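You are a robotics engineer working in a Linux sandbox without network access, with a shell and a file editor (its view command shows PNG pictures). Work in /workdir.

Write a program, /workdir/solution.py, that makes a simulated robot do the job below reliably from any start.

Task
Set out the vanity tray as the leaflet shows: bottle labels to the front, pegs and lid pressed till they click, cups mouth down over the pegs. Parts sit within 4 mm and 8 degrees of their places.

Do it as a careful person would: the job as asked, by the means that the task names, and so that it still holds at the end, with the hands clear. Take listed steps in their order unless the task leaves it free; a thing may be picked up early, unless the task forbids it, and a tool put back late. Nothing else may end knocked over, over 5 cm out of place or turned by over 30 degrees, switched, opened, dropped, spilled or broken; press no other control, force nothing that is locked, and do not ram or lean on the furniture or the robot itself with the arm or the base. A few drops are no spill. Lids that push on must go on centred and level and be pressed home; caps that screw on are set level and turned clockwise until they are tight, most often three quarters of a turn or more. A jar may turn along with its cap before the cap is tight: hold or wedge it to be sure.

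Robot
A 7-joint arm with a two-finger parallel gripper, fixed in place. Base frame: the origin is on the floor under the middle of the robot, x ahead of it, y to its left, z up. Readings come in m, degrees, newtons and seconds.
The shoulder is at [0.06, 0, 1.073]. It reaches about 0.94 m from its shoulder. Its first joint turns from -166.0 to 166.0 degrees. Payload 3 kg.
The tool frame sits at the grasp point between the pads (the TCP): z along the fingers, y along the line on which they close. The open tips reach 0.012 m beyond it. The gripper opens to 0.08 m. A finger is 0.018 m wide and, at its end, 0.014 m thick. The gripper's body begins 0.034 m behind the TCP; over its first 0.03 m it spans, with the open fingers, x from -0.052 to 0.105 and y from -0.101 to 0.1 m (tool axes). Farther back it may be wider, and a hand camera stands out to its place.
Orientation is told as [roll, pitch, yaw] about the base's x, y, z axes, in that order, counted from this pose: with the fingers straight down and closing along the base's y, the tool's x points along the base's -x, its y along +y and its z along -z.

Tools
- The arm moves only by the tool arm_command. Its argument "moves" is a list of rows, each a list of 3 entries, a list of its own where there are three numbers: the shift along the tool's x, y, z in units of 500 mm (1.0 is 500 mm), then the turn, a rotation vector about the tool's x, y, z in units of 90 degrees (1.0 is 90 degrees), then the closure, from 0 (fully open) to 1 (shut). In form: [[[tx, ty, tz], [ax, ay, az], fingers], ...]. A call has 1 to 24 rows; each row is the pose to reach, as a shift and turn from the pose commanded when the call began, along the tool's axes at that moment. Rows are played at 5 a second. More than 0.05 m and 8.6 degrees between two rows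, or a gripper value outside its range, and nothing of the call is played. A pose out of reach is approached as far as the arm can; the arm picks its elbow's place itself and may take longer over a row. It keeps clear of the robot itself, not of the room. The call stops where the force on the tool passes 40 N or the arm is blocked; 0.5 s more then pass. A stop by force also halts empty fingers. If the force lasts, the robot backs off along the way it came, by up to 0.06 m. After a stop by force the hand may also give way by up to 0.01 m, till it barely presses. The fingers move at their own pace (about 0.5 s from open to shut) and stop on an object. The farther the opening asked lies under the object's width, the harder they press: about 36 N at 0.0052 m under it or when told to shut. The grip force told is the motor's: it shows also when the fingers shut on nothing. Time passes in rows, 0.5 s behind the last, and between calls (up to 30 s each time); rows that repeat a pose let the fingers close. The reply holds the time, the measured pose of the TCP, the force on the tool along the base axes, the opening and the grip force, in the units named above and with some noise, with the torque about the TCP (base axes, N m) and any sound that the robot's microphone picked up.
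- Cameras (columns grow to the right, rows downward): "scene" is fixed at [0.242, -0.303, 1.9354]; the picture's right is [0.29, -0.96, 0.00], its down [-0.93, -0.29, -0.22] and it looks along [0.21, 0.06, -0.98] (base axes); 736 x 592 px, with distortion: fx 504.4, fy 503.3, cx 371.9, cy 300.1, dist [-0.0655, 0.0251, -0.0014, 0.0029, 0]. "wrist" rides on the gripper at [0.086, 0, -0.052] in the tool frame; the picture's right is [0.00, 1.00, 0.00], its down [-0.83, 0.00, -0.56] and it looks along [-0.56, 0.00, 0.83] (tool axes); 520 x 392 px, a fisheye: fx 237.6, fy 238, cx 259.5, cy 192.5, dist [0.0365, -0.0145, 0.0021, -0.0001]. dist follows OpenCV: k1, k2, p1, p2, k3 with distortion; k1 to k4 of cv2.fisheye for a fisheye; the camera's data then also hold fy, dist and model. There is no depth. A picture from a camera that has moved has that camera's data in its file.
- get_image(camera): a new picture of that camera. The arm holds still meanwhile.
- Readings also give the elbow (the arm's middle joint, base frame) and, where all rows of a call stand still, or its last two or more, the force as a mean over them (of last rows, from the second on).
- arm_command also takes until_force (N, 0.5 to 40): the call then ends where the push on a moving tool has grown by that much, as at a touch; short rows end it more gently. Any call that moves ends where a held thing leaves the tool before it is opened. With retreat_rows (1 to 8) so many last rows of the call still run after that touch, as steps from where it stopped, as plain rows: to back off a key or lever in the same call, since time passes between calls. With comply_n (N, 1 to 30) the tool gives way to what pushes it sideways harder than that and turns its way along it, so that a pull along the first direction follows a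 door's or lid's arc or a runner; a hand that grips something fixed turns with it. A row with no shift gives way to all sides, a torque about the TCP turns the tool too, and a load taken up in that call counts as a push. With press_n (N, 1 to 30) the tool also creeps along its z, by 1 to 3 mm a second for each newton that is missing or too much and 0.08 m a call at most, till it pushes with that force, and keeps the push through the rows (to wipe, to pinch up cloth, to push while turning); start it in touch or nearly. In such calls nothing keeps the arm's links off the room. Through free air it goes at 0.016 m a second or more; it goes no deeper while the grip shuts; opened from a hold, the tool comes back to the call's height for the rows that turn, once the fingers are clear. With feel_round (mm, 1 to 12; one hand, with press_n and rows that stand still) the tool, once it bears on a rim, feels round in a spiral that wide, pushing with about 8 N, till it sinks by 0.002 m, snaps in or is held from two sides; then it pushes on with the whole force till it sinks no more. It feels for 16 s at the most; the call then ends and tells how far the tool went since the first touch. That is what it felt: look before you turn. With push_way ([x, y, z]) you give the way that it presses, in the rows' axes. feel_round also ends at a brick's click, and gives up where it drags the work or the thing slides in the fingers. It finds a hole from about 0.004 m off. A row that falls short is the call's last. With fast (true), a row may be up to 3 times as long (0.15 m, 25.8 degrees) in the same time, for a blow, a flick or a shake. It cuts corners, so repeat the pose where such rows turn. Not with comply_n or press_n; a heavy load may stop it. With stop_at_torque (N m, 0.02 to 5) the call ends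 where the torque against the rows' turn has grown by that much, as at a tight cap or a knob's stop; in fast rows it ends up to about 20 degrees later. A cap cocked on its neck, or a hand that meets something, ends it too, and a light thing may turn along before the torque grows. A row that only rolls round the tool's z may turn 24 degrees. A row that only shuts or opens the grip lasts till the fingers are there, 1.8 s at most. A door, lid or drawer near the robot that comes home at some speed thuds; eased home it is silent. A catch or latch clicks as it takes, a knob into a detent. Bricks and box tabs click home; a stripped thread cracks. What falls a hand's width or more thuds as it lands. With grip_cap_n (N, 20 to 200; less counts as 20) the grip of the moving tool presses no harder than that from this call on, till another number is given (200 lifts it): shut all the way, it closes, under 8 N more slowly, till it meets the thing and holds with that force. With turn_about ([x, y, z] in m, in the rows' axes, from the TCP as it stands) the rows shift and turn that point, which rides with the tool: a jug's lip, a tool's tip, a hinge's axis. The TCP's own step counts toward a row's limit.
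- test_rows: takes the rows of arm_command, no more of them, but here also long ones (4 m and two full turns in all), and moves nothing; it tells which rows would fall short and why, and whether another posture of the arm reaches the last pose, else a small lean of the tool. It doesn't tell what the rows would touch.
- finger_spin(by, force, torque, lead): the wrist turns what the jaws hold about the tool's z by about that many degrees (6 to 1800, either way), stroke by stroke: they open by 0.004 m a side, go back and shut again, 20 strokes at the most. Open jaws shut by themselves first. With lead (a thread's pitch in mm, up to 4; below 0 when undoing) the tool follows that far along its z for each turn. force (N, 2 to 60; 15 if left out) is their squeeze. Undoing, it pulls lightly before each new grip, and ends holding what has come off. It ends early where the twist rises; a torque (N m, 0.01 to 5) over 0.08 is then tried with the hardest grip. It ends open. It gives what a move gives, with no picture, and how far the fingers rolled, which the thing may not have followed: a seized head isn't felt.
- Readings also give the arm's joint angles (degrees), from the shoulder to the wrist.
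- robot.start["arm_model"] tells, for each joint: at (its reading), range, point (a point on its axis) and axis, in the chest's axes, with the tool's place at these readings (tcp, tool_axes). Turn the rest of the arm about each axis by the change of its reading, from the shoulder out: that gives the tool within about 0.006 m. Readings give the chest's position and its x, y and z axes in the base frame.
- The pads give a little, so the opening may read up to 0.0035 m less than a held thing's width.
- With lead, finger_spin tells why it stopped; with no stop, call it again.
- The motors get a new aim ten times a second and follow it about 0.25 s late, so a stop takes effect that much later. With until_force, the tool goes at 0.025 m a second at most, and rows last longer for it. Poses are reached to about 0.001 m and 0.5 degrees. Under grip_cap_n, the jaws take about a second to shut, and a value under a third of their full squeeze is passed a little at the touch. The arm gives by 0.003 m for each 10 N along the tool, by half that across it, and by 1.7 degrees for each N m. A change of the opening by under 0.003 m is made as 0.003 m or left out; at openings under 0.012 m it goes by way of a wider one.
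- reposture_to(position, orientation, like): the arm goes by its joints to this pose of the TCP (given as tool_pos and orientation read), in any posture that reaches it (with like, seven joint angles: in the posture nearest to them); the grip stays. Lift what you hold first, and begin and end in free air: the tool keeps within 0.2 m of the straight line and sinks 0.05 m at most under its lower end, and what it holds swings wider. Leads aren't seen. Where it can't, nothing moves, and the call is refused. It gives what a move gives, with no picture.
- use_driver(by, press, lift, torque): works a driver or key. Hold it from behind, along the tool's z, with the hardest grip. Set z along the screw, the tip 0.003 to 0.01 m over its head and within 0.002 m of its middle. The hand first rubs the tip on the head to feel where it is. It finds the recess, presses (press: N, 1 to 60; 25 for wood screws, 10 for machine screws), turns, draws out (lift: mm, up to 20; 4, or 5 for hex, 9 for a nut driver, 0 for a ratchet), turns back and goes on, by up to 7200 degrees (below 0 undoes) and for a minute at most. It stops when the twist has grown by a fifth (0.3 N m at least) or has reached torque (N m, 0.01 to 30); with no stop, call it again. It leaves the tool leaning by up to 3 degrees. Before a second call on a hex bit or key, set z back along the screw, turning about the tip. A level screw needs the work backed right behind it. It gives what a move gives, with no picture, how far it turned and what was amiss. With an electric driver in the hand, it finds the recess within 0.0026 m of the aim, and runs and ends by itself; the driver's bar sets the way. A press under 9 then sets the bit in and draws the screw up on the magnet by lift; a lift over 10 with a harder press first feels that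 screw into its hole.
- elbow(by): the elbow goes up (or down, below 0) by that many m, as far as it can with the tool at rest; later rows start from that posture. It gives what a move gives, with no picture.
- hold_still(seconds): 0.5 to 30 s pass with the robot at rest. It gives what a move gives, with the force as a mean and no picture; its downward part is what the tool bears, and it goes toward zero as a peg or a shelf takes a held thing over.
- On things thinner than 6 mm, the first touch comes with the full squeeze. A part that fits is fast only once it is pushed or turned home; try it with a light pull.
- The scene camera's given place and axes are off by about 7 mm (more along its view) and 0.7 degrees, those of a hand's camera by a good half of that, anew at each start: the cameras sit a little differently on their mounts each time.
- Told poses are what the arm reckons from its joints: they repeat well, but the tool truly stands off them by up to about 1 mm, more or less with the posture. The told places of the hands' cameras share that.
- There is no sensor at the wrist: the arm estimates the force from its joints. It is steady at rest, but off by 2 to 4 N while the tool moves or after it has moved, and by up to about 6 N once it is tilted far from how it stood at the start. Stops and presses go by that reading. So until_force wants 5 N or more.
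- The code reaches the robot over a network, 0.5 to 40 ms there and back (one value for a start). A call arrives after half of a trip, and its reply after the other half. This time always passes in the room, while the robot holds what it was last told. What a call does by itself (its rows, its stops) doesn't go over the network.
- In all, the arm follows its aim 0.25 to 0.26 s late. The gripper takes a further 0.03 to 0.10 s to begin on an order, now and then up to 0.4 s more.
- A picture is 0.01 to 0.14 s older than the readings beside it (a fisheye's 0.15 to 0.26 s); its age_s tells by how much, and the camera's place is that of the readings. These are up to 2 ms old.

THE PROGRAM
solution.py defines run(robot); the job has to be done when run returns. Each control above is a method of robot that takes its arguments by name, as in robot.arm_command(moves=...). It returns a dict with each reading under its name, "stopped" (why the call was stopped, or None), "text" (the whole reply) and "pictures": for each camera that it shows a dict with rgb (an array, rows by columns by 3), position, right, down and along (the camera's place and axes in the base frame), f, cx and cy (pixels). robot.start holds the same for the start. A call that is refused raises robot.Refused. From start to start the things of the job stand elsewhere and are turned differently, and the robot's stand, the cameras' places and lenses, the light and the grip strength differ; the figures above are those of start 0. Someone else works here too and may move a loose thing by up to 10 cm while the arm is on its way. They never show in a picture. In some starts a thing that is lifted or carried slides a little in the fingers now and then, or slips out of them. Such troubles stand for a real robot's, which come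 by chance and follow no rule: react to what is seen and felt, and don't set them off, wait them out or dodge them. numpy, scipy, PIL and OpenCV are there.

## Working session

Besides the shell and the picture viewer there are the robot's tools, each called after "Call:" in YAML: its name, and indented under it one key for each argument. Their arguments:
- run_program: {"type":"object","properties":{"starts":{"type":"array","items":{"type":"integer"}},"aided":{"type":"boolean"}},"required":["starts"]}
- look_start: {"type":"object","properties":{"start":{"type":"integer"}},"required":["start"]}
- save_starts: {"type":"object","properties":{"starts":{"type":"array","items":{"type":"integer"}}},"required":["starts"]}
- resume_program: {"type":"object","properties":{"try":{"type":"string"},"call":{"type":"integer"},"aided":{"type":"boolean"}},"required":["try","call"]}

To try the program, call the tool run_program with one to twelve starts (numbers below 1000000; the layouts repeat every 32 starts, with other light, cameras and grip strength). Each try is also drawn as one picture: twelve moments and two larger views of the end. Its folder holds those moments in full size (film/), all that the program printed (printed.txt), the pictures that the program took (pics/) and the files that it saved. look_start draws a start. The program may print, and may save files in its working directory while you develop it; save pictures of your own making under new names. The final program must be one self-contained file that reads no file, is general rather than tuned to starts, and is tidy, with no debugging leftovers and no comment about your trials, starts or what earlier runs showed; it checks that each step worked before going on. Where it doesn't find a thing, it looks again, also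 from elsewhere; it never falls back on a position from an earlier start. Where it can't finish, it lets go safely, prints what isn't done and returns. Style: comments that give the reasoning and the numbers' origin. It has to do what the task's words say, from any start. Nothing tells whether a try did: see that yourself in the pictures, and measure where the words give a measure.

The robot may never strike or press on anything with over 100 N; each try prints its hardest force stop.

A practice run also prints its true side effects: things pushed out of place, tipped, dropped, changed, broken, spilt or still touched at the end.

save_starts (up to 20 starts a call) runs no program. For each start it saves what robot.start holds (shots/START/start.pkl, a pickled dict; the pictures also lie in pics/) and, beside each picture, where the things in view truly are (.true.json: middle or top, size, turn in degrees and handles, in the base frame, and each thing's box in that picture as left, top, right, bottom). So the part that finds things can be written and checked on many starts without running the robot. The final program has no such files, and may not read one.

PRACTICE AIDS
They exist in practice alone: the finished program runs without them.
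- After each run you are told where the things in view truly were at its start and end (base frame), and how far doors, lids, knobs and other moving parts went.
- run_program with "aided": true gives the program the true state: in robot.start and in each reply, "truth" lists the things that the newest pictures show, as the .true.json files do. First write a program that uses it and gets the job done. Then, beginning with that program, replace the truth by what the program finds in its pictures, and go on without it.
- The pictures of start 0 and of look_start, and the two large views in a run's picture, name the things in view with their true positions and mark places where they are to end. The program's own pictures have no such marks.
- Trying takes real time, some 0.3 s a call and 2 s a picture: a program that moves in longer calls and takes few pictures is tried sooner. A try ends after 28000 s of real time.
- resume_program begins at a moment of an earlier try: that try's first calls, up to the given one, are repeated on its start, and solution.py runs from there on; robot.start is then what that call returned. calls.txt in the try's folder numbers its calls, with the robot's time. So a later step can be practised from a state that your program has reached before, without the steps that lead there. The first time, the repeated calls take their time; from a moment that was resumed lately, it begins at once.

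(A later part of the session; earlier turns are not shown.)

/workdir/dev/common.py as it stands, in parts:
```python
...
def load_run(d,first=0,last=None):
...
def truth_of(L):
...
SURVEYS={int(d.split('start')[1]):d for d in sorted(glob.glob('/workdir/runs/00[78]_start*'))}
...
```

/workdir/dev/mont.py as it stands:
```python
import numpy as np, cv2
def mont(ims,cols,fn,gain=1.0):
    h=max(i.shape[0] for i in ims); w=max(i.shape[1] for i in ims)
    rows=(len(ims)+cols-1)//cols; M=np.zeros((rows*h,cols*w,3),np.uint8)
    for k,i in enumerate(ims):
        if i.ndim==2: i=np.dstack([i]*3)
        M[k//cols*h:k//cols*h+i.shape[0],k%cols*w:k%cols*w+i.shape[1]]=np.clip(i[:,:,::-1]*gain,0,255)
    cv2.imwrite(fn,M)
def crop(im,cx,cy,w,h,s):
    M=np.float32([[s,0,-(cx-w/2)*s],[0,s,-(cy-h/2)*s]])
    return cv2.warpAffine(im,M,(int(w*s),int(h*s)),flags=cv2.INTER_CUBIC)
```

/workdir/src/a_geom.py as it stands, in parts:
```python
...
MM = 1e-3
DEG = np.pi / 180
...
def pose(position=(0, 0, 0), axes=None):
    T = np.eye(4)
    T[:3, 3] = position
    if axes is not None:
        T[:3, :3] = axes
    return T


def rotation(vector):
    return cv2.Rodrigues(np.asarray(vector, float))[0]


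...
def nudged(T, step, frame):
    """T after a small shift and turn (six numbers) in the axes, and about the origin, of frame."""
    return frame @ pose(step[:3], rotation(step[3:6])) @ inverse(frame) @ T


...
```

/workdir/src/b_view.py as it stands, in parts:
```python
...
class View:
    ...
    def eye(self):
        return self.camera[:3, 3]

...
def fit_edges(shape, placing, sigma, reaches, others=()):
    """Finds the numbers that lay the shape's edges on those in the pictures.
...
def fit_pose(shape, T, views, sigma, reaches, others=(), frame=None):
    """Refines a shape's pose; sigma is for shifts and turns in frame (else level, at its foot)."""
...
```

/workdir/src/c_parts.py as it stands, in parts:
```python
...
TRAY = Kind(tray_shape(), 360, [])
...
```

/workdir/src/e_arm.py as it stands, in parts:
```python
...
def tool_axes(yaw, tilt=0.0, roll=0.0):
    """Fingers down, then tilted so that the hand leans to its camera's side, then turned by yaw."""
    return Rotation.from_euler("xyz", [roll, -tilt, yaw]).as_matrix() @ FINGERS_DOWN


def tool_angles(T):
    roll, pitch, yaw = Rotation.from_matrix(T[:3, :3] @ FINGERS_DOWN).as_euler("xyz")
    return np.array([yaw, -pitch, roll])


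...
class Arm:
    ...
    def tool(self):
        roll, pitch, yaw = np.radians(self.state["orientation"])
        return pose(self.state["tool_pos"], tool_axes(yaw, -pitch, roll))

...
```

```bash
cd /workdir; cat dev/hook.py dev/common.py dev/build.sh; cat dev/t13.py dev/t14.py; cat runs/009_start0/calls.txt | cut -c1-200 | head -100
```

```text
# ---- development logging (never in the final file)
import pickle as _pickle, traceback as _tb
_LOG = {"pics": [], "calls": [], "notes": []}
class _Spy:
    def __init__(s, r): s.r = r; s.start = r.start; s.Refused = r.Refused
    def __getattr__(s, n):
        def call(**kw):
            out = getattr(s.r, n)(**kw)
            if n == "get_image":
                _LOG["pics"].append(dict(width=_JOB[0].arm.width if _JOB else None, truth=out.get("truth"), call=len(_LOG["calls"]) + 1, camera=kw["camera"],
                    poses={k: t.pose for k, t in _JOB[0].world.things.items()}, holding=_JOB[0].holding and _JOB[0].holding.name, held=_JOB[0].held))
            _LOG["calls"].append((n, kw, {k: v for k, v in out.items() if k not in ("pictures", "truth")}))
            return out
        return call
_JOB = []
_init = Job.__init__
def _init2(self, *a, **k):
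    _JOB.append(self); _init(self, *a, **k)
Job.__init__ = _init2
_run = run
def run(robot):
    np.set_printoptions(precision=1, suppress=True, linewidth=200)
    try:
        _run(_Spy(robot))
    except Exception:
        print(_tb.format_exc()); raise
    finally:
        j = _JOB[0]
        _LOG.update(mount=j.arm.mount, mount_error=j.arm.mount_error, tray=j.world.tray.pose, counter=j.world.counter, start={k: v for k, v in robot.start.items() if k != "pictures"})
        _pickle.dump(_LOG, open("log.pkl", "wb"))

_NOTES = []
def note(*w):
    _NOTES.append(" ".join(str(x) for x in w)); open("notes.txt", "w").write("\n".join(_NOTES) + "\n")
import sys,glob,pickle,json,os,time
sys.path.insert(0,'/workdir/dev')
for f in sorted(glob.glob('/workdir/src/[a-y]_*.py')):
    exec(compile(open(f).read(),f,'exec'),globals())
from mont import *
np.set_printoptions(precision=4,suppress=True,linewidth=170)
def overlay(view,items,s=4,box=None,gain=1.3,size=None,others=()):
    pts=[view.visible_edges(sh,T,others)[1] for sh,T in items]
    allp=np.vstack(pts)
    if box is None:
        if len(allp)==0: return np.zeros((10,10,3),np.uint8)
        lo,hi=allp.min(0)-8,allp.max(0)+8; c=(lo+hi)/2; w,h=hi-lo
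        if size: s=size/max(w,h); w=h=max(w,h)
    else: c=np.array(box[:2]); w,h=box[2:]
    im=crop(np.clip(view.rgb*gain,0,255).astype(np.uint8),c[0],c[1],w,h,s)
    cols=[(255,0,0),(0,255,0),(0,80,255),(255,0,255),(255,255,0),(0,255,255)]
    for k,p in enumerate(pts):
        for u in (p-(c-[w/2,h/2]))*s: cv2.circle(im,(int(u[0]*16),int(u[1]*16)),16 if s>1.6 else 8,cols[k%6],-1,cv2.LINE_AA,4)
    return im
def ortho(view,T,xr,yr,z,s):
    X,Y=np.meshgrid(np.arange(xr[0],xr[1],1/s),np.arange(yr[1],yr[0],-1/s))
    px,ok=view.project(transform(T,np.stack([X,Y,0*X+z],-1)*MM))
    return view.sample(px,view.rgb,cv2.INTER_CUBIC)*ok[...,None]
def fit_shape(builder,par,T,views,reaches=(5,4,3,2,2),fixed=(),psig=(4,4,0,0,0,5),others=()):
    keys=[k for k in par if k not in fixed]; par=dict(par)
    sig=np.concatenate([np.array(psig)*np.array([MM]*3+[DEG]*3),np.full(len(keys),3.0)])+1e-9
    for reach in reaches:
        sh=builder(**par); M=[]
        for v in views:
            eye=transform(inverse(T),v.eye); P,tn,ho=sh.edges(eye); k=~sh.hides(eye,P,-0.4*MM); k[k]=v.clear(transform(T,P[k]),others)
            _,px,nr,ho=v.visible_edges(sh,T,others); o,s=v.steps(px,nr,ho,reach); M.append((v,eye,k,nr,(px*nr).sum(1)+o,s))
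        def res(z):
            d=z*sig; s2=builder(**{**par,**{k:par[k]+d[6+i] for i,k in enumerate(keys)}}); T2=nudged(T,d[:6],pose(T[:3,3]))
            return np.concatenate([(v.project(transform(T2,s2.edges(eye)[0][k]))[0]*nr).sum(1)-f for v,eye,k,nr,f,s in M])
        z=np.zeros(len(sig)); r=res(z); J=[]
        for e in np.eye(len(z)):
            try: J.append((res(2e-3*e)-r)/2e-3)
            except Exception: J.append((res(-2e-3*e)-r)/-2e-3)
        J=np.stack(J,1); w0=np.concatenate([m[5] for m in M])
        for k in np.geomspace(reach*.6,0.5,6):
            w=w0/(1+((r+J@z)/k)**2)**2; H=J.T@(J*w[:,None])+np.eye(len(z)); z=-np.linalg.solve(H,J.T@(w*r))
        d=z*sig; T=nudged(T,d[:6],pose(T[:3,3]))
        for i,k in enumerate(keys): par[k]+=d[6+i]
    sd=np.sqrt(np.diag(np.linalg.inv(H)))*sig
    print('  pos',T[:3,3],round(yaw_of(T)/DEG,1),' '.join(f'{k}={par[k]:.1f}({sd[6+i]:.1f})' for i,k in enumerate(keys)),'support %.2f'%((w0*(abs(r+J@z)<.8)).mean()))
    return par,T
def load_run(d,first=0,last=None):
    L=pickle.load(open(d+'/log.pkl','rb')); views=[]
    fs=sorted(glob.glob(d+'/pics/*_wrist.png'),key=lambda f:int(os.path.basename(f).split('_')[0]))[1:]
    metas=[m for m in L['pics'] if m['camera']=='wrist']
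    for f,m in list(zip(fs,metas))[first:last]:
        p=json.load(open(f[:-4]+'.json')); p['rgb']=cv2.imread(f)[:,:,::-1].copy(); v=View(p)
        v.camera=v.told@L['mount_error']; v.tool=v.told@inverse(L['mount']); v.own=[(PALM,v.tool),(finger_shape(m['width']),v.tool)]
        v.meta=m; v.file=f; views.append(v)
    return L,views
def truth_of(L):
    out=[]
    for tr in [L['start'].get('truth')]+[m['truth'] for m in L['pics']]:
        if not tr: continue
        if isinstance(tr,dict):
            lists=[tr['things']] if 'things' in tr else [x['things'] if isinstance(x,dict) else x for x in tr.values()]
        else: lists=[tr]
        for l in lists:
            for t in l:
                if 'centre' in t and not any(o['name']==t['name'] and np.linalg.norm(np.subtract(o['centre'],t['centre']))<0.005 for o in out): out.append(t)
    return out
SURVEYS={int(d.split('start')[1]):d for d in sorted(glob.glob('/workdir/runs/00[78]_start*'))}
TN={'caddy':'amenity caddy','dispenser':'hand wash dispenser','yellow carton':'shower cap carton','pink carton':'cotton bud carton','teal kit':'teal dental kit','orange kit':'orange dental kit','soap':'lavender soap','shampoo':'shampoo miniature','shower gel':'shower gel miniature','body lotion':'body lotion miniature','left cup':'rinse cup','right cup':'rinse cup','dish':'china soap dish','conditioner':'conditioner miniature','jar':'cotton pad jar','comb':'comb carton','sign':'welcome sign','left peg':'cup peg','right peg':'cup peg','lid':'wooden jar lid'}
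def truth_err(th,tr):
    c=transform(th.pose,(th.kind.shape.corners().min(0)+th.kind.shape.corners().max(0))/2)
    ts=[t for t in tr if t['name']==TN.get(th.name)]
    if not ts: return None
    t=min(ts,key=lambda t:np.linalg.norm(c-t['centre']))
    per=360 if th.kind is BOTTLE else th.kind.period
    return (c-t['centre'])*1000, (wrap(yaw_of(th.pose)/DEG-t['yaw'],per) if per else 0)
#!/bin/bash
cd /workdir; cat src/[a-z]_*.py > solution.py
if [ "$1" != final ]; then cat dev/hook.py >> solution.py; fi
python3 -c "import ast;ast.parse(open('solution.py').read())"
exec(open('/workdir/dev/common.py').read())
for n in map(int,sys.argv[1:]):
    L,V=load_run(SURVEYS[n],0,14); tr=truth_of(L); t0=time.time()
    N=[]; note=lambda *w:N.append(w)
    W=World(); W.tray.pose=L['tray']; W.counter=L['counter']; W.take_stock(V)
    bad=[]
    for th in W.things.values():
        if th.pose is None: bad.append(th.name+' MISSING'); continue
        e=truth_err(th,tr)
        if e and (np.linalg.norm(e[0][:2])>3.5 or abs(e[1])>5 or th.name=='conditioner') and 'peg' not in th.name: bad.append('%s %.0fmm %.0fdeg %.1f'%(th.name,np.linalg.norm(e[0][:2]),e[1],getattr(th,'lead',0)))
    print(n,'%.0fs'%(time.time()-t0),bad,'low:',[(w[1],float('%.2f'%w[2])) for w in N if w[2]<0.36])
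    pickle.dump(({k:t.pose for k,t in W.things.items()},W.counter,L['start']),open(f'tmp/world{n}.pkl','wb'))
exec(open('/workdir/dev/common.py').read())
for n in map(int,sys.argv[1:]):
    poses,counter,start=pickle.load(open(f'tmp/world{n}.pkl','rb')); t0=time.time()
    W=World(); W.counter=counter; ch=Chain(start); out=[]
    tr=truth_of(pickle.load(open(SURVEYS[n]+'/log.pkl','rb')))
    for k,T in poses.items():
        th=W.things[k]; th.pose=T
        if th.kind is BOTTLE: th.pose=T@upright(0,0,0,-truth_err(th,tr)[1]*DEG)
    W.extent=Delaunay([t.pose[:2,3] for t in W.things.values()])
    for th in W.things.values():
        if not th.seat: continue
        for k in range(5):
            m=next_move(ch,W,th)
            if m.grip is None: out.append('%s NONE'%th.name); th.pose=W.seat(th,0); break
            if m.spot is not None:
                out.append('[%s: %s aside %.1f t%.0f]'%(th.name,m.thing.name,m.cost,tool_angles(m.grip.tool)[1]/DEG)); m.thing.pose=m.spot; continue
            if m.cost>6.6 or k: out.append('%s %.1f t%.0f'%(th.name,m.cost,tool_angles(m.grip.tool)[1]/DEG))
            th.pose=W.seat(th,m.turn); break
        th.seated=True
    print(n,'%.0fs'%(time.time()-t0),'; '.join(out))
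1 1.0 s arm_command
2 6.3 s arm_command
3 7.5 s arm_command
4 9.6 s reposture_to
5 9.6 s get_image
6 15.4 s arm_command
7 16.1 s arm_command
8 16.2 s get_image
9 20.2 s arm_command
10 20.2 s get_image
11 23.0 s arm_command
12 23.0 s get_image
13 27.0 s arm_command
14 27.0 s get_image
15 30.8 s arm_command
16 30.8 s get_image
17 34.8 s arm_command
18 34.8 s get_image
19 37.2 s arm_command
20 37.2 s get_image
21 41.0 s arm_command
22 42.5 s reposture_to
23 42.5 s get_image
24 45.3 s arm_command
25 47.0 s reposture_to
26 47.1 s get_image
27 52.5 s arm_command
28 53.6 s arm_command
29 55.7 s reposture_to
30 55.7 s get_image
31 58.5 s arm_command
32 58.5 s get_image
33 62.5 s arm_command
34 64.3 s reposture_to
35 64.4 s get_image
36 67.0 s arm_command
37 67.0 s get_image
38 90.3 s arm_command
39 90.3 s get_image
40 93.3 s arm_command
41 94.4 s arm_command
42 94.4 s get_image
43 98.4 s arm_command
44 98.5 s get_image
45 99.8 s arm_command
46 99.8 s get_image
47 101.3 s arm_command
48 102.3 s arm_command
49 108.4 s arm_command
50 109.5 s arm_command
51 111.0 s arm_command
52 111.0 s get_image
53 115.4 s arm_command
54 115.4 s get_image
55 118.4 s arm_command
56 119.5 s arm_command
57 119.5 s get_image
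58 123.5 s arm_command
59 123.5 s get_image
60 124.9 s arm_command
61 124.9 s get_image
62 126.4 s arm_command
63 127.5 s arm_command
64 144.6 s arm_command
65 146.1 s arm_command
66 147.7 s arm_command
67 147.7 s get_image
68 152.2 s arm_command
69 152.2 s get_image
70 154.9 s arm_command
71 156.6 s arm_command
```

View /workdir/runs/009_start0/film.png

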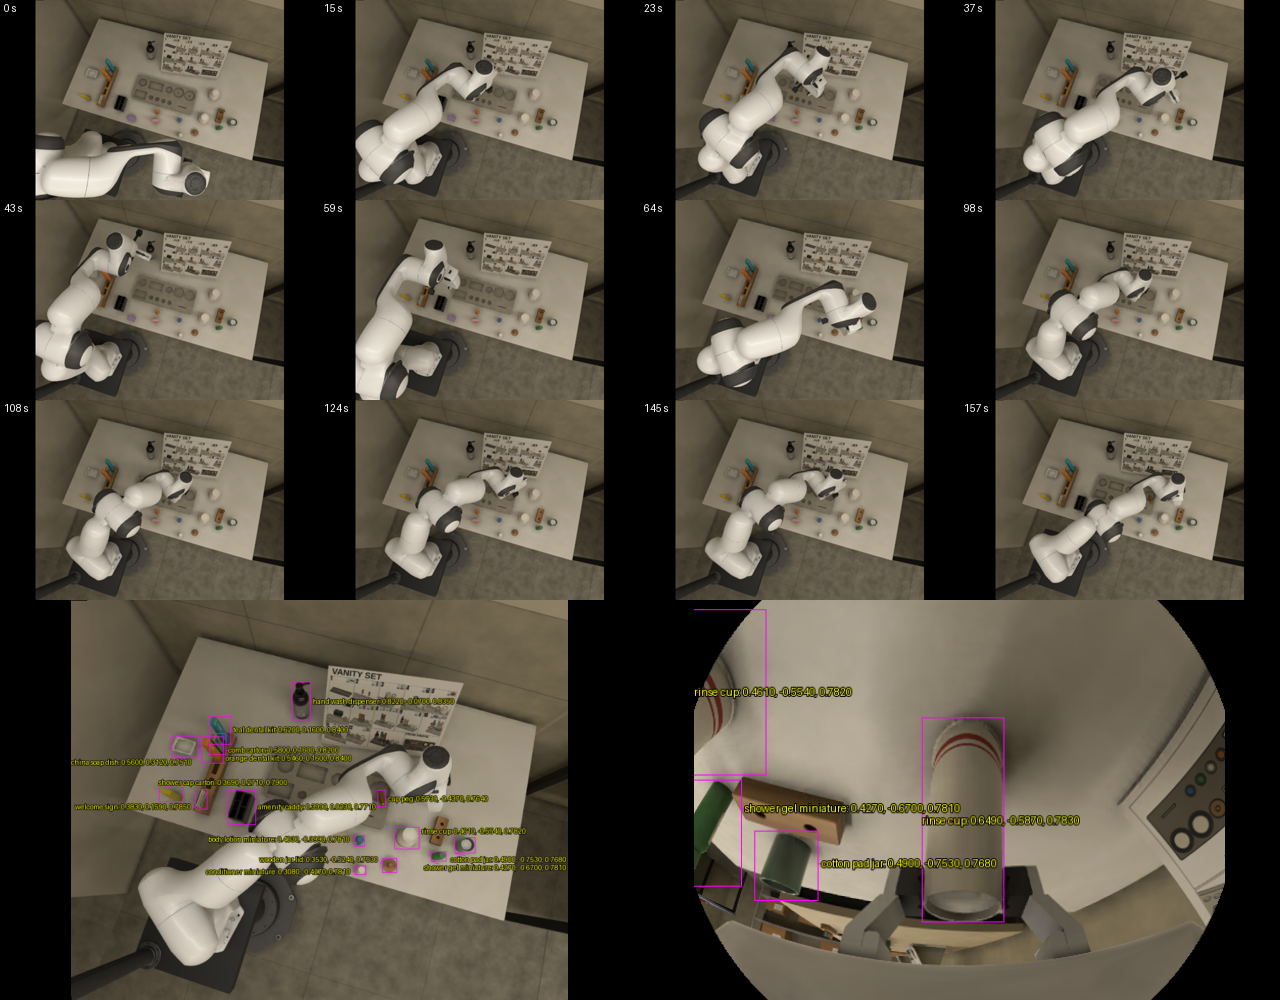

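```bash
cd /workdir; cat > tmp/a.py <<'E'
exec(open('/workdir/dev/common.py').read())
L,V=load_run('runs/009_start0')
for i,(n,kw,o) in enumerate(L['calls'],1):
    if i>=38 and n!='get_image':
        print(i,n,len(kw.get('moves',[])),{k:v for k,v in kw.items() if k!='moves'},np.round(np.array(kw['moves'][-1][0])*500,1),o['tool_pos'],o['orientation'],o['ft_force'],o['width'],(o['stopped'] or '')[:30],[ (k,o[k]) for k in o if k not in ('tool_pos','orientation','ft_force','width','stopped','text','clock','moment','gripper_force','joint angles','elbow','chest position','chest axes','joints allow a turn about the tool\'s z of')])
print(L['tray'])
for v in V[14:]:
    print(v.meta['call'],v.tool[:3,3],tool_angles(v.tool)/DEG,[(t['name'],t['centre']) for t in v.meta['truth'] if 'peg' in t['name']] if isinstance(v.meta['truth'],list) else v.meta['truth'].keys())
E
python3 tmp/a.py; cat dev/mont.py
```

```text
38 arm_command 16 {} [-154.5   81.1  201.8] [0.4922, -0.6623, 0.845] [0.4, -0.4, -18.3] [-0.6, -0.2, 0.1] 0.0275  []
40 arm_command 12 {'until_force': 8} [-0.9 -0.2 37.3] [0.4935, -0.662, 0.8074] [-0.2, 0.4, -18.3] [-0.4, -0.9, -0.8] 0.0275  []
41 arm_command 2 {} [0. 0. 0.] [0.4935, -0.662, 0.8072] [-0.2, 0.4, -18.3] [-0.2, -0.6, -0.6] 0.0151  [('mean force', [-0.24, -0.67, -0.71])]
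43 arm_command 17 {} [  4.9 336.3 -22.7] [0.5934, -0.3417, 0.8284] [0.2, -0.2, -105.2] [0.0, -1.6, 0.9] 0.0151  []
45 arm_command 4 {} [ 0.2  1.8 21.1] [0.5956, -0.3418, 0.8075] [0.2, 0.7, -105.0] [-1.0, -2.0, -1.8] 0.0151  []
47 arm_command 6 {'until_force': 6} [ 0.3 -0.3 13.5] [0.5953, -0.341, 0.8027] [0.2, 0.7, -105.5] [-1.8, -1.8, 2.3] 0.0151 stopped in row 4: the force on [('stopped in row 4', "the force on the tool changed by as much as was asked; the commanded pose now lies on the row's line, as far along as the tool got")]
48 arm_command 4 {'until_force': 6} [-0.3  0.2  8.7] [0.5953, -0.341, 0.8027] [0.2, 0.7, -105.5] [-0.9, -1.3, 2.7] 0.0151 stopped in row 2: the force on [('stopped in row 2', "the force on the tool changed by as much as was asked; the commanded pose now lies on the row's line, as far along as the tool got")]
49 arm_command 3 {'press_n': 22, 'feel_round': 3, 'push_way': [-0.01221700083524717, -0.0034903909067233716, 0.9999192777729161]} [0. 0. 0.] [0.5942, -0.3457, 0.797] [-0.1, 0.7, -105.5] [-0.7, -1.4, 1.2] 0.0151 stopped in row 3: it sank and  [('mean force', [-1.71, -0.74, 9.28]), ('the tool went since the first touch', [-0.0011, -0.0046, -0.0057]), ('heard', 'snap'), ('stopped in row 3', 'it sank and bears again, or is held from two sides; the commanded pose is now the measured one')]
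50 arm_command 2 {} [0. 0. 0.] [0.5942, -0.3457, 0.797] [-0.1, 0.7, -105.5] [-0.7, -1.4, 0.3] 0.0281  [('mean force', [-0.75, -1.39, 0.58])]
51 arm_command 5 {} [  0.5  -0.1 -38. ] [0.5947, -0.345, 0.8344] [-0.1, 0.7, -105.5] [0.1, -0.8, 0.1] 0.0281  []
53 arm_command 14 {} [-322.9   35.3  -14.3] [0.5421, -0.6668, 0.8448] [0.7, -8.0, -48.1] [-1.3, -1.2, 0.1] 0.0281  []
55 arm_command 12 {'until_force': 8} [ 4.9  1.8 35.7] [0.5434, -0.665, 0.8093] [0.2, -7.8, -48.1] [-1.4, -2.7, 0.4] 0.0281  []
56 arm_command 2 {} [0. 0. 0.] [0.5434, -0.6651, 0.8092] [0.2, -7.8, -48.6] [-1.5, -2.5, 0.5] 0.0151  [('mean force', [-1.43, -2.46, 0.59])]
58 arm_command 17 {} [143.1 201.3 -40.5] [0.5964, -0.4212, 0.8298] [0.2, -8.1, -135.0] [-1.1, -2.4, -0.4] 0.0148  []
60 arm_command 4 {} [ 3.1  0.3 20.8] [0.5963, -0.4213, 0.8084] [0.0, -8.5, -135.9] [-0.2, 0.0, -0.5] 0.0148  []
62 arm_command 6 {'until_force': 6} [ 2.1  0.5 12. ] [0.5976, -0.4217, 0.8047] [-0.2, -7.8, -135.3] [0.0, -1.7, 1.1] 0.0148 stopped in row 5: the force on [('stopped in row 5', "the force on the tool changed by as much as was asked; the commanded pose now lies on the row's line, as far along as the tool got")]
63 arm_command 4 {'until_force': 6} [ 0.8 -0.6  8.5] [0.5976, -0.4216, 0.8047] [-0.3, -7.9, -135.3] [0.2, -2.6, 0.5] 0.0148 stopped in row 3: the force on [('stopped in row 3', "the force on the tool changed by as much as was asked; the commanded pose now lies on the row's line, as far along as the tool got")]
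64 arm_command 3 {'press_n': 22, 'feel_round': 3, 'push_way': [0.13744454603714668, 0.005186271724194613, 0.9904958855796655]} [0. 0. 0.] [0.5985, -0.4249, 0.8027] [-0.1, -8.0, -134.4] [1.9, 1.3, 6.9] 0.0151  [('mean force', [-0.91, -1.43, 7.88]), ('the tool went since the first touch', [0.0008, -0.0032, -0.0021])]
65 arm_command 2 {} [0. 0. 0.] [0.5985, -0.4249, 0.8026] [-0.1, -8.0, -134.4] [0.1, 0.0, 1.7] 0.0281  [('mean force', [0.06, 0.03, 2.01])]
66 arm_command 5 {} [ -5.1  -0.1 -36.2] [0.5965, -0.4256, 0.8367] [-0.1, -8.0, -135.4] [-1.0, -0.7, 0.4] 0.0281  []
68 arm_command 13 {} [-78.5 149.8  -7.5] [0.6473, -0.5864, 0.8546] [-0.1, -16.0, -75.4] [-1.0, -0.7, 1.1] 0.0702  []
70 arm_command 11 {'until_force': 8} [ 8.2  1.1 33.5] [0.6485, -0.587, 0.8198] [-0.1, -16.0, -74.9] [-0.8, -2.3, -0.3] 0.0702  []
71 arm_command 2 {} [0. 0. 0.] [0.6485, -0.587, 0.8202] [-0.1, -16.0, -74.9] [-1.4, -1.7, -0.4] 0.0333  [('mean force', [-1.2, -1.89, -0.23]), ('heard', 'crack')]
[[-0.0022  1.      0.      0.5563]
 [-1.     -0.0022  0.     -0.2495]
 [ 0.      0.      1.      0.7406]
 [ 0.      0.      0.      1.    ]]
39 [ 0.4915 -0.6618  0.8449] [-18.2571   0.3651   0.3485] []
42 [ 0.4929 -0.6615  0.8073] [-18.2796  -0.434   -0.1942] []
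44 [ 0.594  -0.3391  0.8278] [-105.1576    0.028     0.1238] []
46 [ 0.5963 -0.3392  0.8072] [-104.9734   -0.8041    0.1408] []
52 [ 0.5952 -0.3428  0.8342] [-105.5189   -0.7937   -0.1269] []
54 [ 0.5416 -0.6655  0.8447] [-48.122    7.9943   0.6594] []
57 [ 0.5428 -0.6638  0.8088] [-48.5772   7.7692   0.1951] []
59 [ 0.5978 -0.4189  0.8293] [-135.0239    7.9641    0.0796] []
61 [ 0.5976 -0.4191  0.8079] [-135.8615    8.4113   -0.144 ] []
67 [ 0.5979 -0.4232  0.836 ] [-135.3933    7.8453   -0.2001] []
69 [ 0.6472 -0.5846  0.8541] [-75.3535  15.8953  -0.1638] []
import numpy as np, cv2
def mont(ims,cols,fn,gain=1.0):
    h=max(i.shape[0] for i in ims); w=max(i.shape[1] for i in ims)
    rows=(len(ims)+cols-1)//cols; M=np.zeros((rows*h,cols*w,3),np.uint8)
    for k,i in enumerate(ims):
        if i.ndim==2: i=np.dstack([i]*3)
        M[k//cols*h:k//cols*h+i.shape[0],k%cols*w:k%cols*w+i.shape[1]]=np.clip(i[:,:,::-1]*gain,0,255)
    cv2.imwrite(fn,M)
def crop(im,cx,cy,w,h,s):
    M=np.float32([[s,0,-(cx-w/2)*s],[0,s,-(cy-h/2)*s]])
    return cv2.warpAffine(im,M,(int(w*s),int(h*s)),flags=cv2.INTER_CUBIC)
```

```bash
cd /workdir; cat > tmp/a.py <<'E'
exec(open('/workdir/dev/common.py').read())
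for d in ['runs/009_start0']+[SURVEYS[n] for n in (0,1,2,3,4,5)]:
    L,V=load_run(d)
    if 'call' not in V[0].meta: 
        idx=[i+1 for i,c in enumerate(L['calls']) if c[0]=='get_image']
    else: idx=[v.meta['call'] for v in V]
    A=[];B=[];Rs=[]
    for v,c in zip(V,idx):
        k=c-2
        while 'tool_pos' not in L['calls'][k][2]: k-=1
        o=L['calls'][k][2]; r,p,y=np.radians(o['orientation']); T=pose(o['tool_pos'],tool_axes(y,-p,r))
        A.append(np.hstack([T[:3,:3],np.eye(3)])); B.append(v.told[:3,3]-T[:3,3]); Rs.append(Rotation.from_matrix(T[:3,:3].T@v.told[:3,:3]))
    A=np.vstack(A);B=np.concatenate(B); x=np.linalg.lstsq(A,B,rcond=None)[0]; r=(B-A@x).reshape(-1,3)
    R=Rotation.concatenate(Rs); e=(R*R.mean().inv()).as_rotvec()/DEG
    print(d,'m',x[:3]*1000,'c',x[3:]*1000,'res',r.std(0)*1000,np.abs(r).max()*1000,'rot',e.std(0),'start mount',L['mount'][:3,3]*1000)
print(L['calls'][idx[0]-1][2].keys(), L['calls'][idx[0]-1][2]['text'][:600])
E
python3 tmp/a.py; cat runs/009_start0/pics/012_wrist.json
```

```text
runs/009_start0 m [ 86.3934  -0.004  -51.8846] c [0.9252 0.8403 0.3126] res [0.1415 0.1521 0.1742] 0.4471628089689414 rot [0.0691 0.0602 0.0318] start mount [ 85.    0.7 -52.3]
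/workdir/runs/007_start0 m [ 86.3259   0.027  -51.9139] c [0.9452 0.8136 0.3162] res [0.1371 0.1347 0.1523] 0.3876881776759128 rot [0.0716 0.0513 0.0356] start mount [ 85.    0.7 -52.3]
/workdir/runs/008_start1 m [ 86.3884   0.0218 -51.8507] c [-0.706  -1.2211  0.3857] res [0.1299 0.1186 0.1529] 0.28046687124880926 rot [0.0295 0.0289 0.0324] start mount [ 86.9  -1.3 -52.1]
/workdir/runs/008_start2 m [ 86.4247   0.0202 -52.3182] c [ 1.1507 -0.942   0.0001] res [0.107  0.1665 0.1167] 0.44163013028906617 rot [0.0465 0.042  0.0352] start mount [ 85.4013  -0.5598 -52.2011]
/workdir/runs/008_start3 m [ 86.4126   0.018  -52.2196] c [-0.5367  0.6519 -0.0891] res [0.0788 0.1552 0.1958] 0.32843695016991636 rot [0.0694 0.0497 0.03  ] start mount [ 86.8   0.9 -52.1]
/workdir/runs/008_start4 m [ 86.369   -0.0643 -51.9831] c [ 0.2082 -0.8204  0.1607] res [0.1261 0.1226 0.1331] 0.29356389256843446 rot [0.0799 0.0553 0.0362] start mount [ 86.191   -0.9    -52.0496]
/workdir/runs/008_start5 m [ 86.4144  -0.0008 -51.9621] c [0.4394 0.9427 0.2872] res [0.17   0.1503 0.1355] 0.4067555683871793 rot [0.0884 0.0871 0.0363] start mount [ 85.9   0.9 -52.1]
dict_keys(['stopped', 'text', 'taken']) taken
{"position": [0.43, -0.1972, 1.0531], "right": [0.4751, 0.8799, -0.0018], "down": [0.5382, -0.289, 0.7917], "along": [0.6962, -0.377, -0.6109], "f": 237.6, "cx": 259.5, "cy": 192.5, "fy": 238.0, "dist": [0.0365, -0.0145, 0.0021, -0.0001], "model": "fisheye", "age_s": 0.185}
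```

```bash
cd /workdir; cat > tmp/a.py <<'E'
exec(open('/workdir/dev/common.py').read())
for d in [SURVEYS[n] for n in (0,1,2,3,4,5)]:
    L,V=load_run(d,0,14)
    idx=[i+1 for i,c in enumerate(L['calls']) if c[0]=='get_image']
    tools=[]
    for v,c in zip(V,idx):
        k=c-2
        while 'tool_pos' not in L['calls'][k][2]: k-=1
        o=L['calls'][k][2]; r,p,y=np.radians(o['orientation']); tools.append(pose(o['tool_pos'],tool_axes(y,-p,r)))
    # rotation model
    Rm=Rotation.concatenate([Rotation.from_matrix(T[:3,:3].T@v.told[:3,:3]) for T,v in zip(tools,V)]).mean().as_matrix()
    A=[];B=[]
    for T,v in zip(tools,V):
        A.append(np.hstack([T[:3,:3],np.eye(3)])); B.append(Rotation.from_matrix(v.told[:3,:3]@(T[:3,:3]@Rm).T).as_rotvec()/DEG)
    A=np.vstack(A);B=np.concatenate(B); x=np.linalg.lstsq(A,B,rcond=None)[0]; print('rot tool',x[:3],'base',x[3:],'res',(B-A@x).reshape(-1,3).std(0))
    for mode in 'ab':
        told=[v.told if mode=='a' else T@L['mount'] for T,v in zip(tools,V)]
        start=L['tray']; use=list(range(6))
        def placing(step):
            error = pose(step[:3], rotation(step[3:6]))
            tray = nudged(start, step[6:], pose(start[:3, 3]))
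            return [(V[i], told[i] @ error, tray) for i in use]
        sigma = [5 * MM] * 3 + [0.5 * DEG] * 3 + [0.01, 0.01, 2 * MM, 0, 0, 2 * DEG]
        fit = fit_edges(TRAY.shape, placing, sigma, (12, 9, 6, 4, 3, 2, 2))
        err=pose(fit.step[:3],rotation(fit.step[3:6])); tray=placing(fit.step)[0][2]
        sh=[]
        for i in range(14):
            V[i].camera=told[i]@err
            T,f=fit_pose(TRAY.shape,tray,[V[i]],[2*MM,2*MM,0,0,0,0],(3,2,2))
            if f.count>150: sh.append(f.step[:2]*1000)
        print(' ',mode,'support %.3f'%fit.support,fit.step[:3]*1000,fit.step[3:6]/DEG,'tray',tray[:3,3],'scatter',np.std(sh,0),len(sh))
    tr=[t for t in truth_of(L) if 'tray' in t['name']]; print('  truth',[t['centre'] for t in tr])
E
python3 tmp/a.py
```

```text
rot tool [ 0.0243  0.0059 -0.0766] base [ 0.0714 -0.0412 -0.0783] res [0.0248 0.028  0.0342]
  a support 0.979 [-1.2722  0.4718 -6.3584] [ 0.1545  0.0007 -0.3841] tray [ 0.5555 -0.2485  0.7397] scatter [0.2147 0.6195] 13
  b support 0.980 [-2.7953 -0.3186 -7.1259] [ 0.2324  0.0947 -0.4366] tray [ 0.5544 -0.2495  0.7396] scatter [0.2781 0.3632] 13
  truth []
rot tool [ 0.0073 -0.001  -0.0291] base [ 0.0021  0.0121 -0.0303] res [0.0268 0.027  0.0338]
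  a support 0.977 [ 1.4135 -1.3311  2.0759] [-0.1225  0.0817 -0.0385] tray [0.5677 0.356  0.74  ] scatter [0.255  0.4385] 14
  b support 0.974 [ 3.2127 -1.1805  2.4274] [-0.1623  0.0332 -0.0721] tray [0.5685 0.3571 0.7397] scatter [0.3336 0.4319] 14
  truth []
rot tool [ 0.0183  0.0002 -0.0563] base [ 0.0451  0.0174 -0.0581] res [0.0287 0.0339 0.0314]
  a support 0.977 [-1.4818 -0.9592  8.1822] [-0.0093  0.089  -0.0698] tray [0.6759 0.1806 0.74  ] scatter [0.6667 0.5978] 14
  b support 0.971 [-1.2297 -2.1226  7.9588] [ 0.004   0.1638 -0.0986] tray [0.6748 0.1812 0.7394] scatter [0.7739 0.5849] 14
  truth []
rot tool [0.0036 0.0051 0.0194] base [ 0.0738 -0.0316  0.0218] res [0.0159 0.0274 0.026 ]
  a support 0.977 [1.6287 3.5779 2.4573] [ 0.0971  0.0927 -0.0699] tray [ 0.5042 -0.1982  0.7394] scatter [0.4509 0.5633] 14
  b support 0.978 [0.6499 4.0486 2.2455] [ 0.1038  0.0395 -0.0135] tray [ 0.5046 -0.1994  0.7399] scatter [0.4836 0.6847] 14
  truth []
rot tool [0.0092 0.004  0.0093] base [0.0907 0.0184 0.0112] res [0.0244 0.03   0.0274]
  a support 0.987 [-3.4625  2.9998  7.313 ] [ 0.7686 -0.1526  0.4316] tray [0.6031 0.2507 0.7391] scatter [0.4357 0.661 ] 14
  b support 0.985 [-2.4757  2.7482  7.1145] [ 0.7483 -0.3284  0.4754] tray [0.6031 0.2509 0.739 ] scatter [0.8541 0.8524] 14
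  truth []
rot tool [-0.0221  0.0089  0.0429] base [-0.0526 -0.1098  0.0437] res [0.0267 0.0278 0.0302]
  a support 0.982 [-3.251  -0.7841 -3.9734] [-0.1153  0.3305  0.0261] tray [0.6048 0.2524 0.7392] scatter [0.8805 0.91  ] 14
  b support 0.979 [-3.6209 -1.3017 -4.4863] [0.0022 0.2736 0.1407] tray [0.6036 0.2517 0.7393] scatter [0.8564 0.7395] 14
  truth []
```

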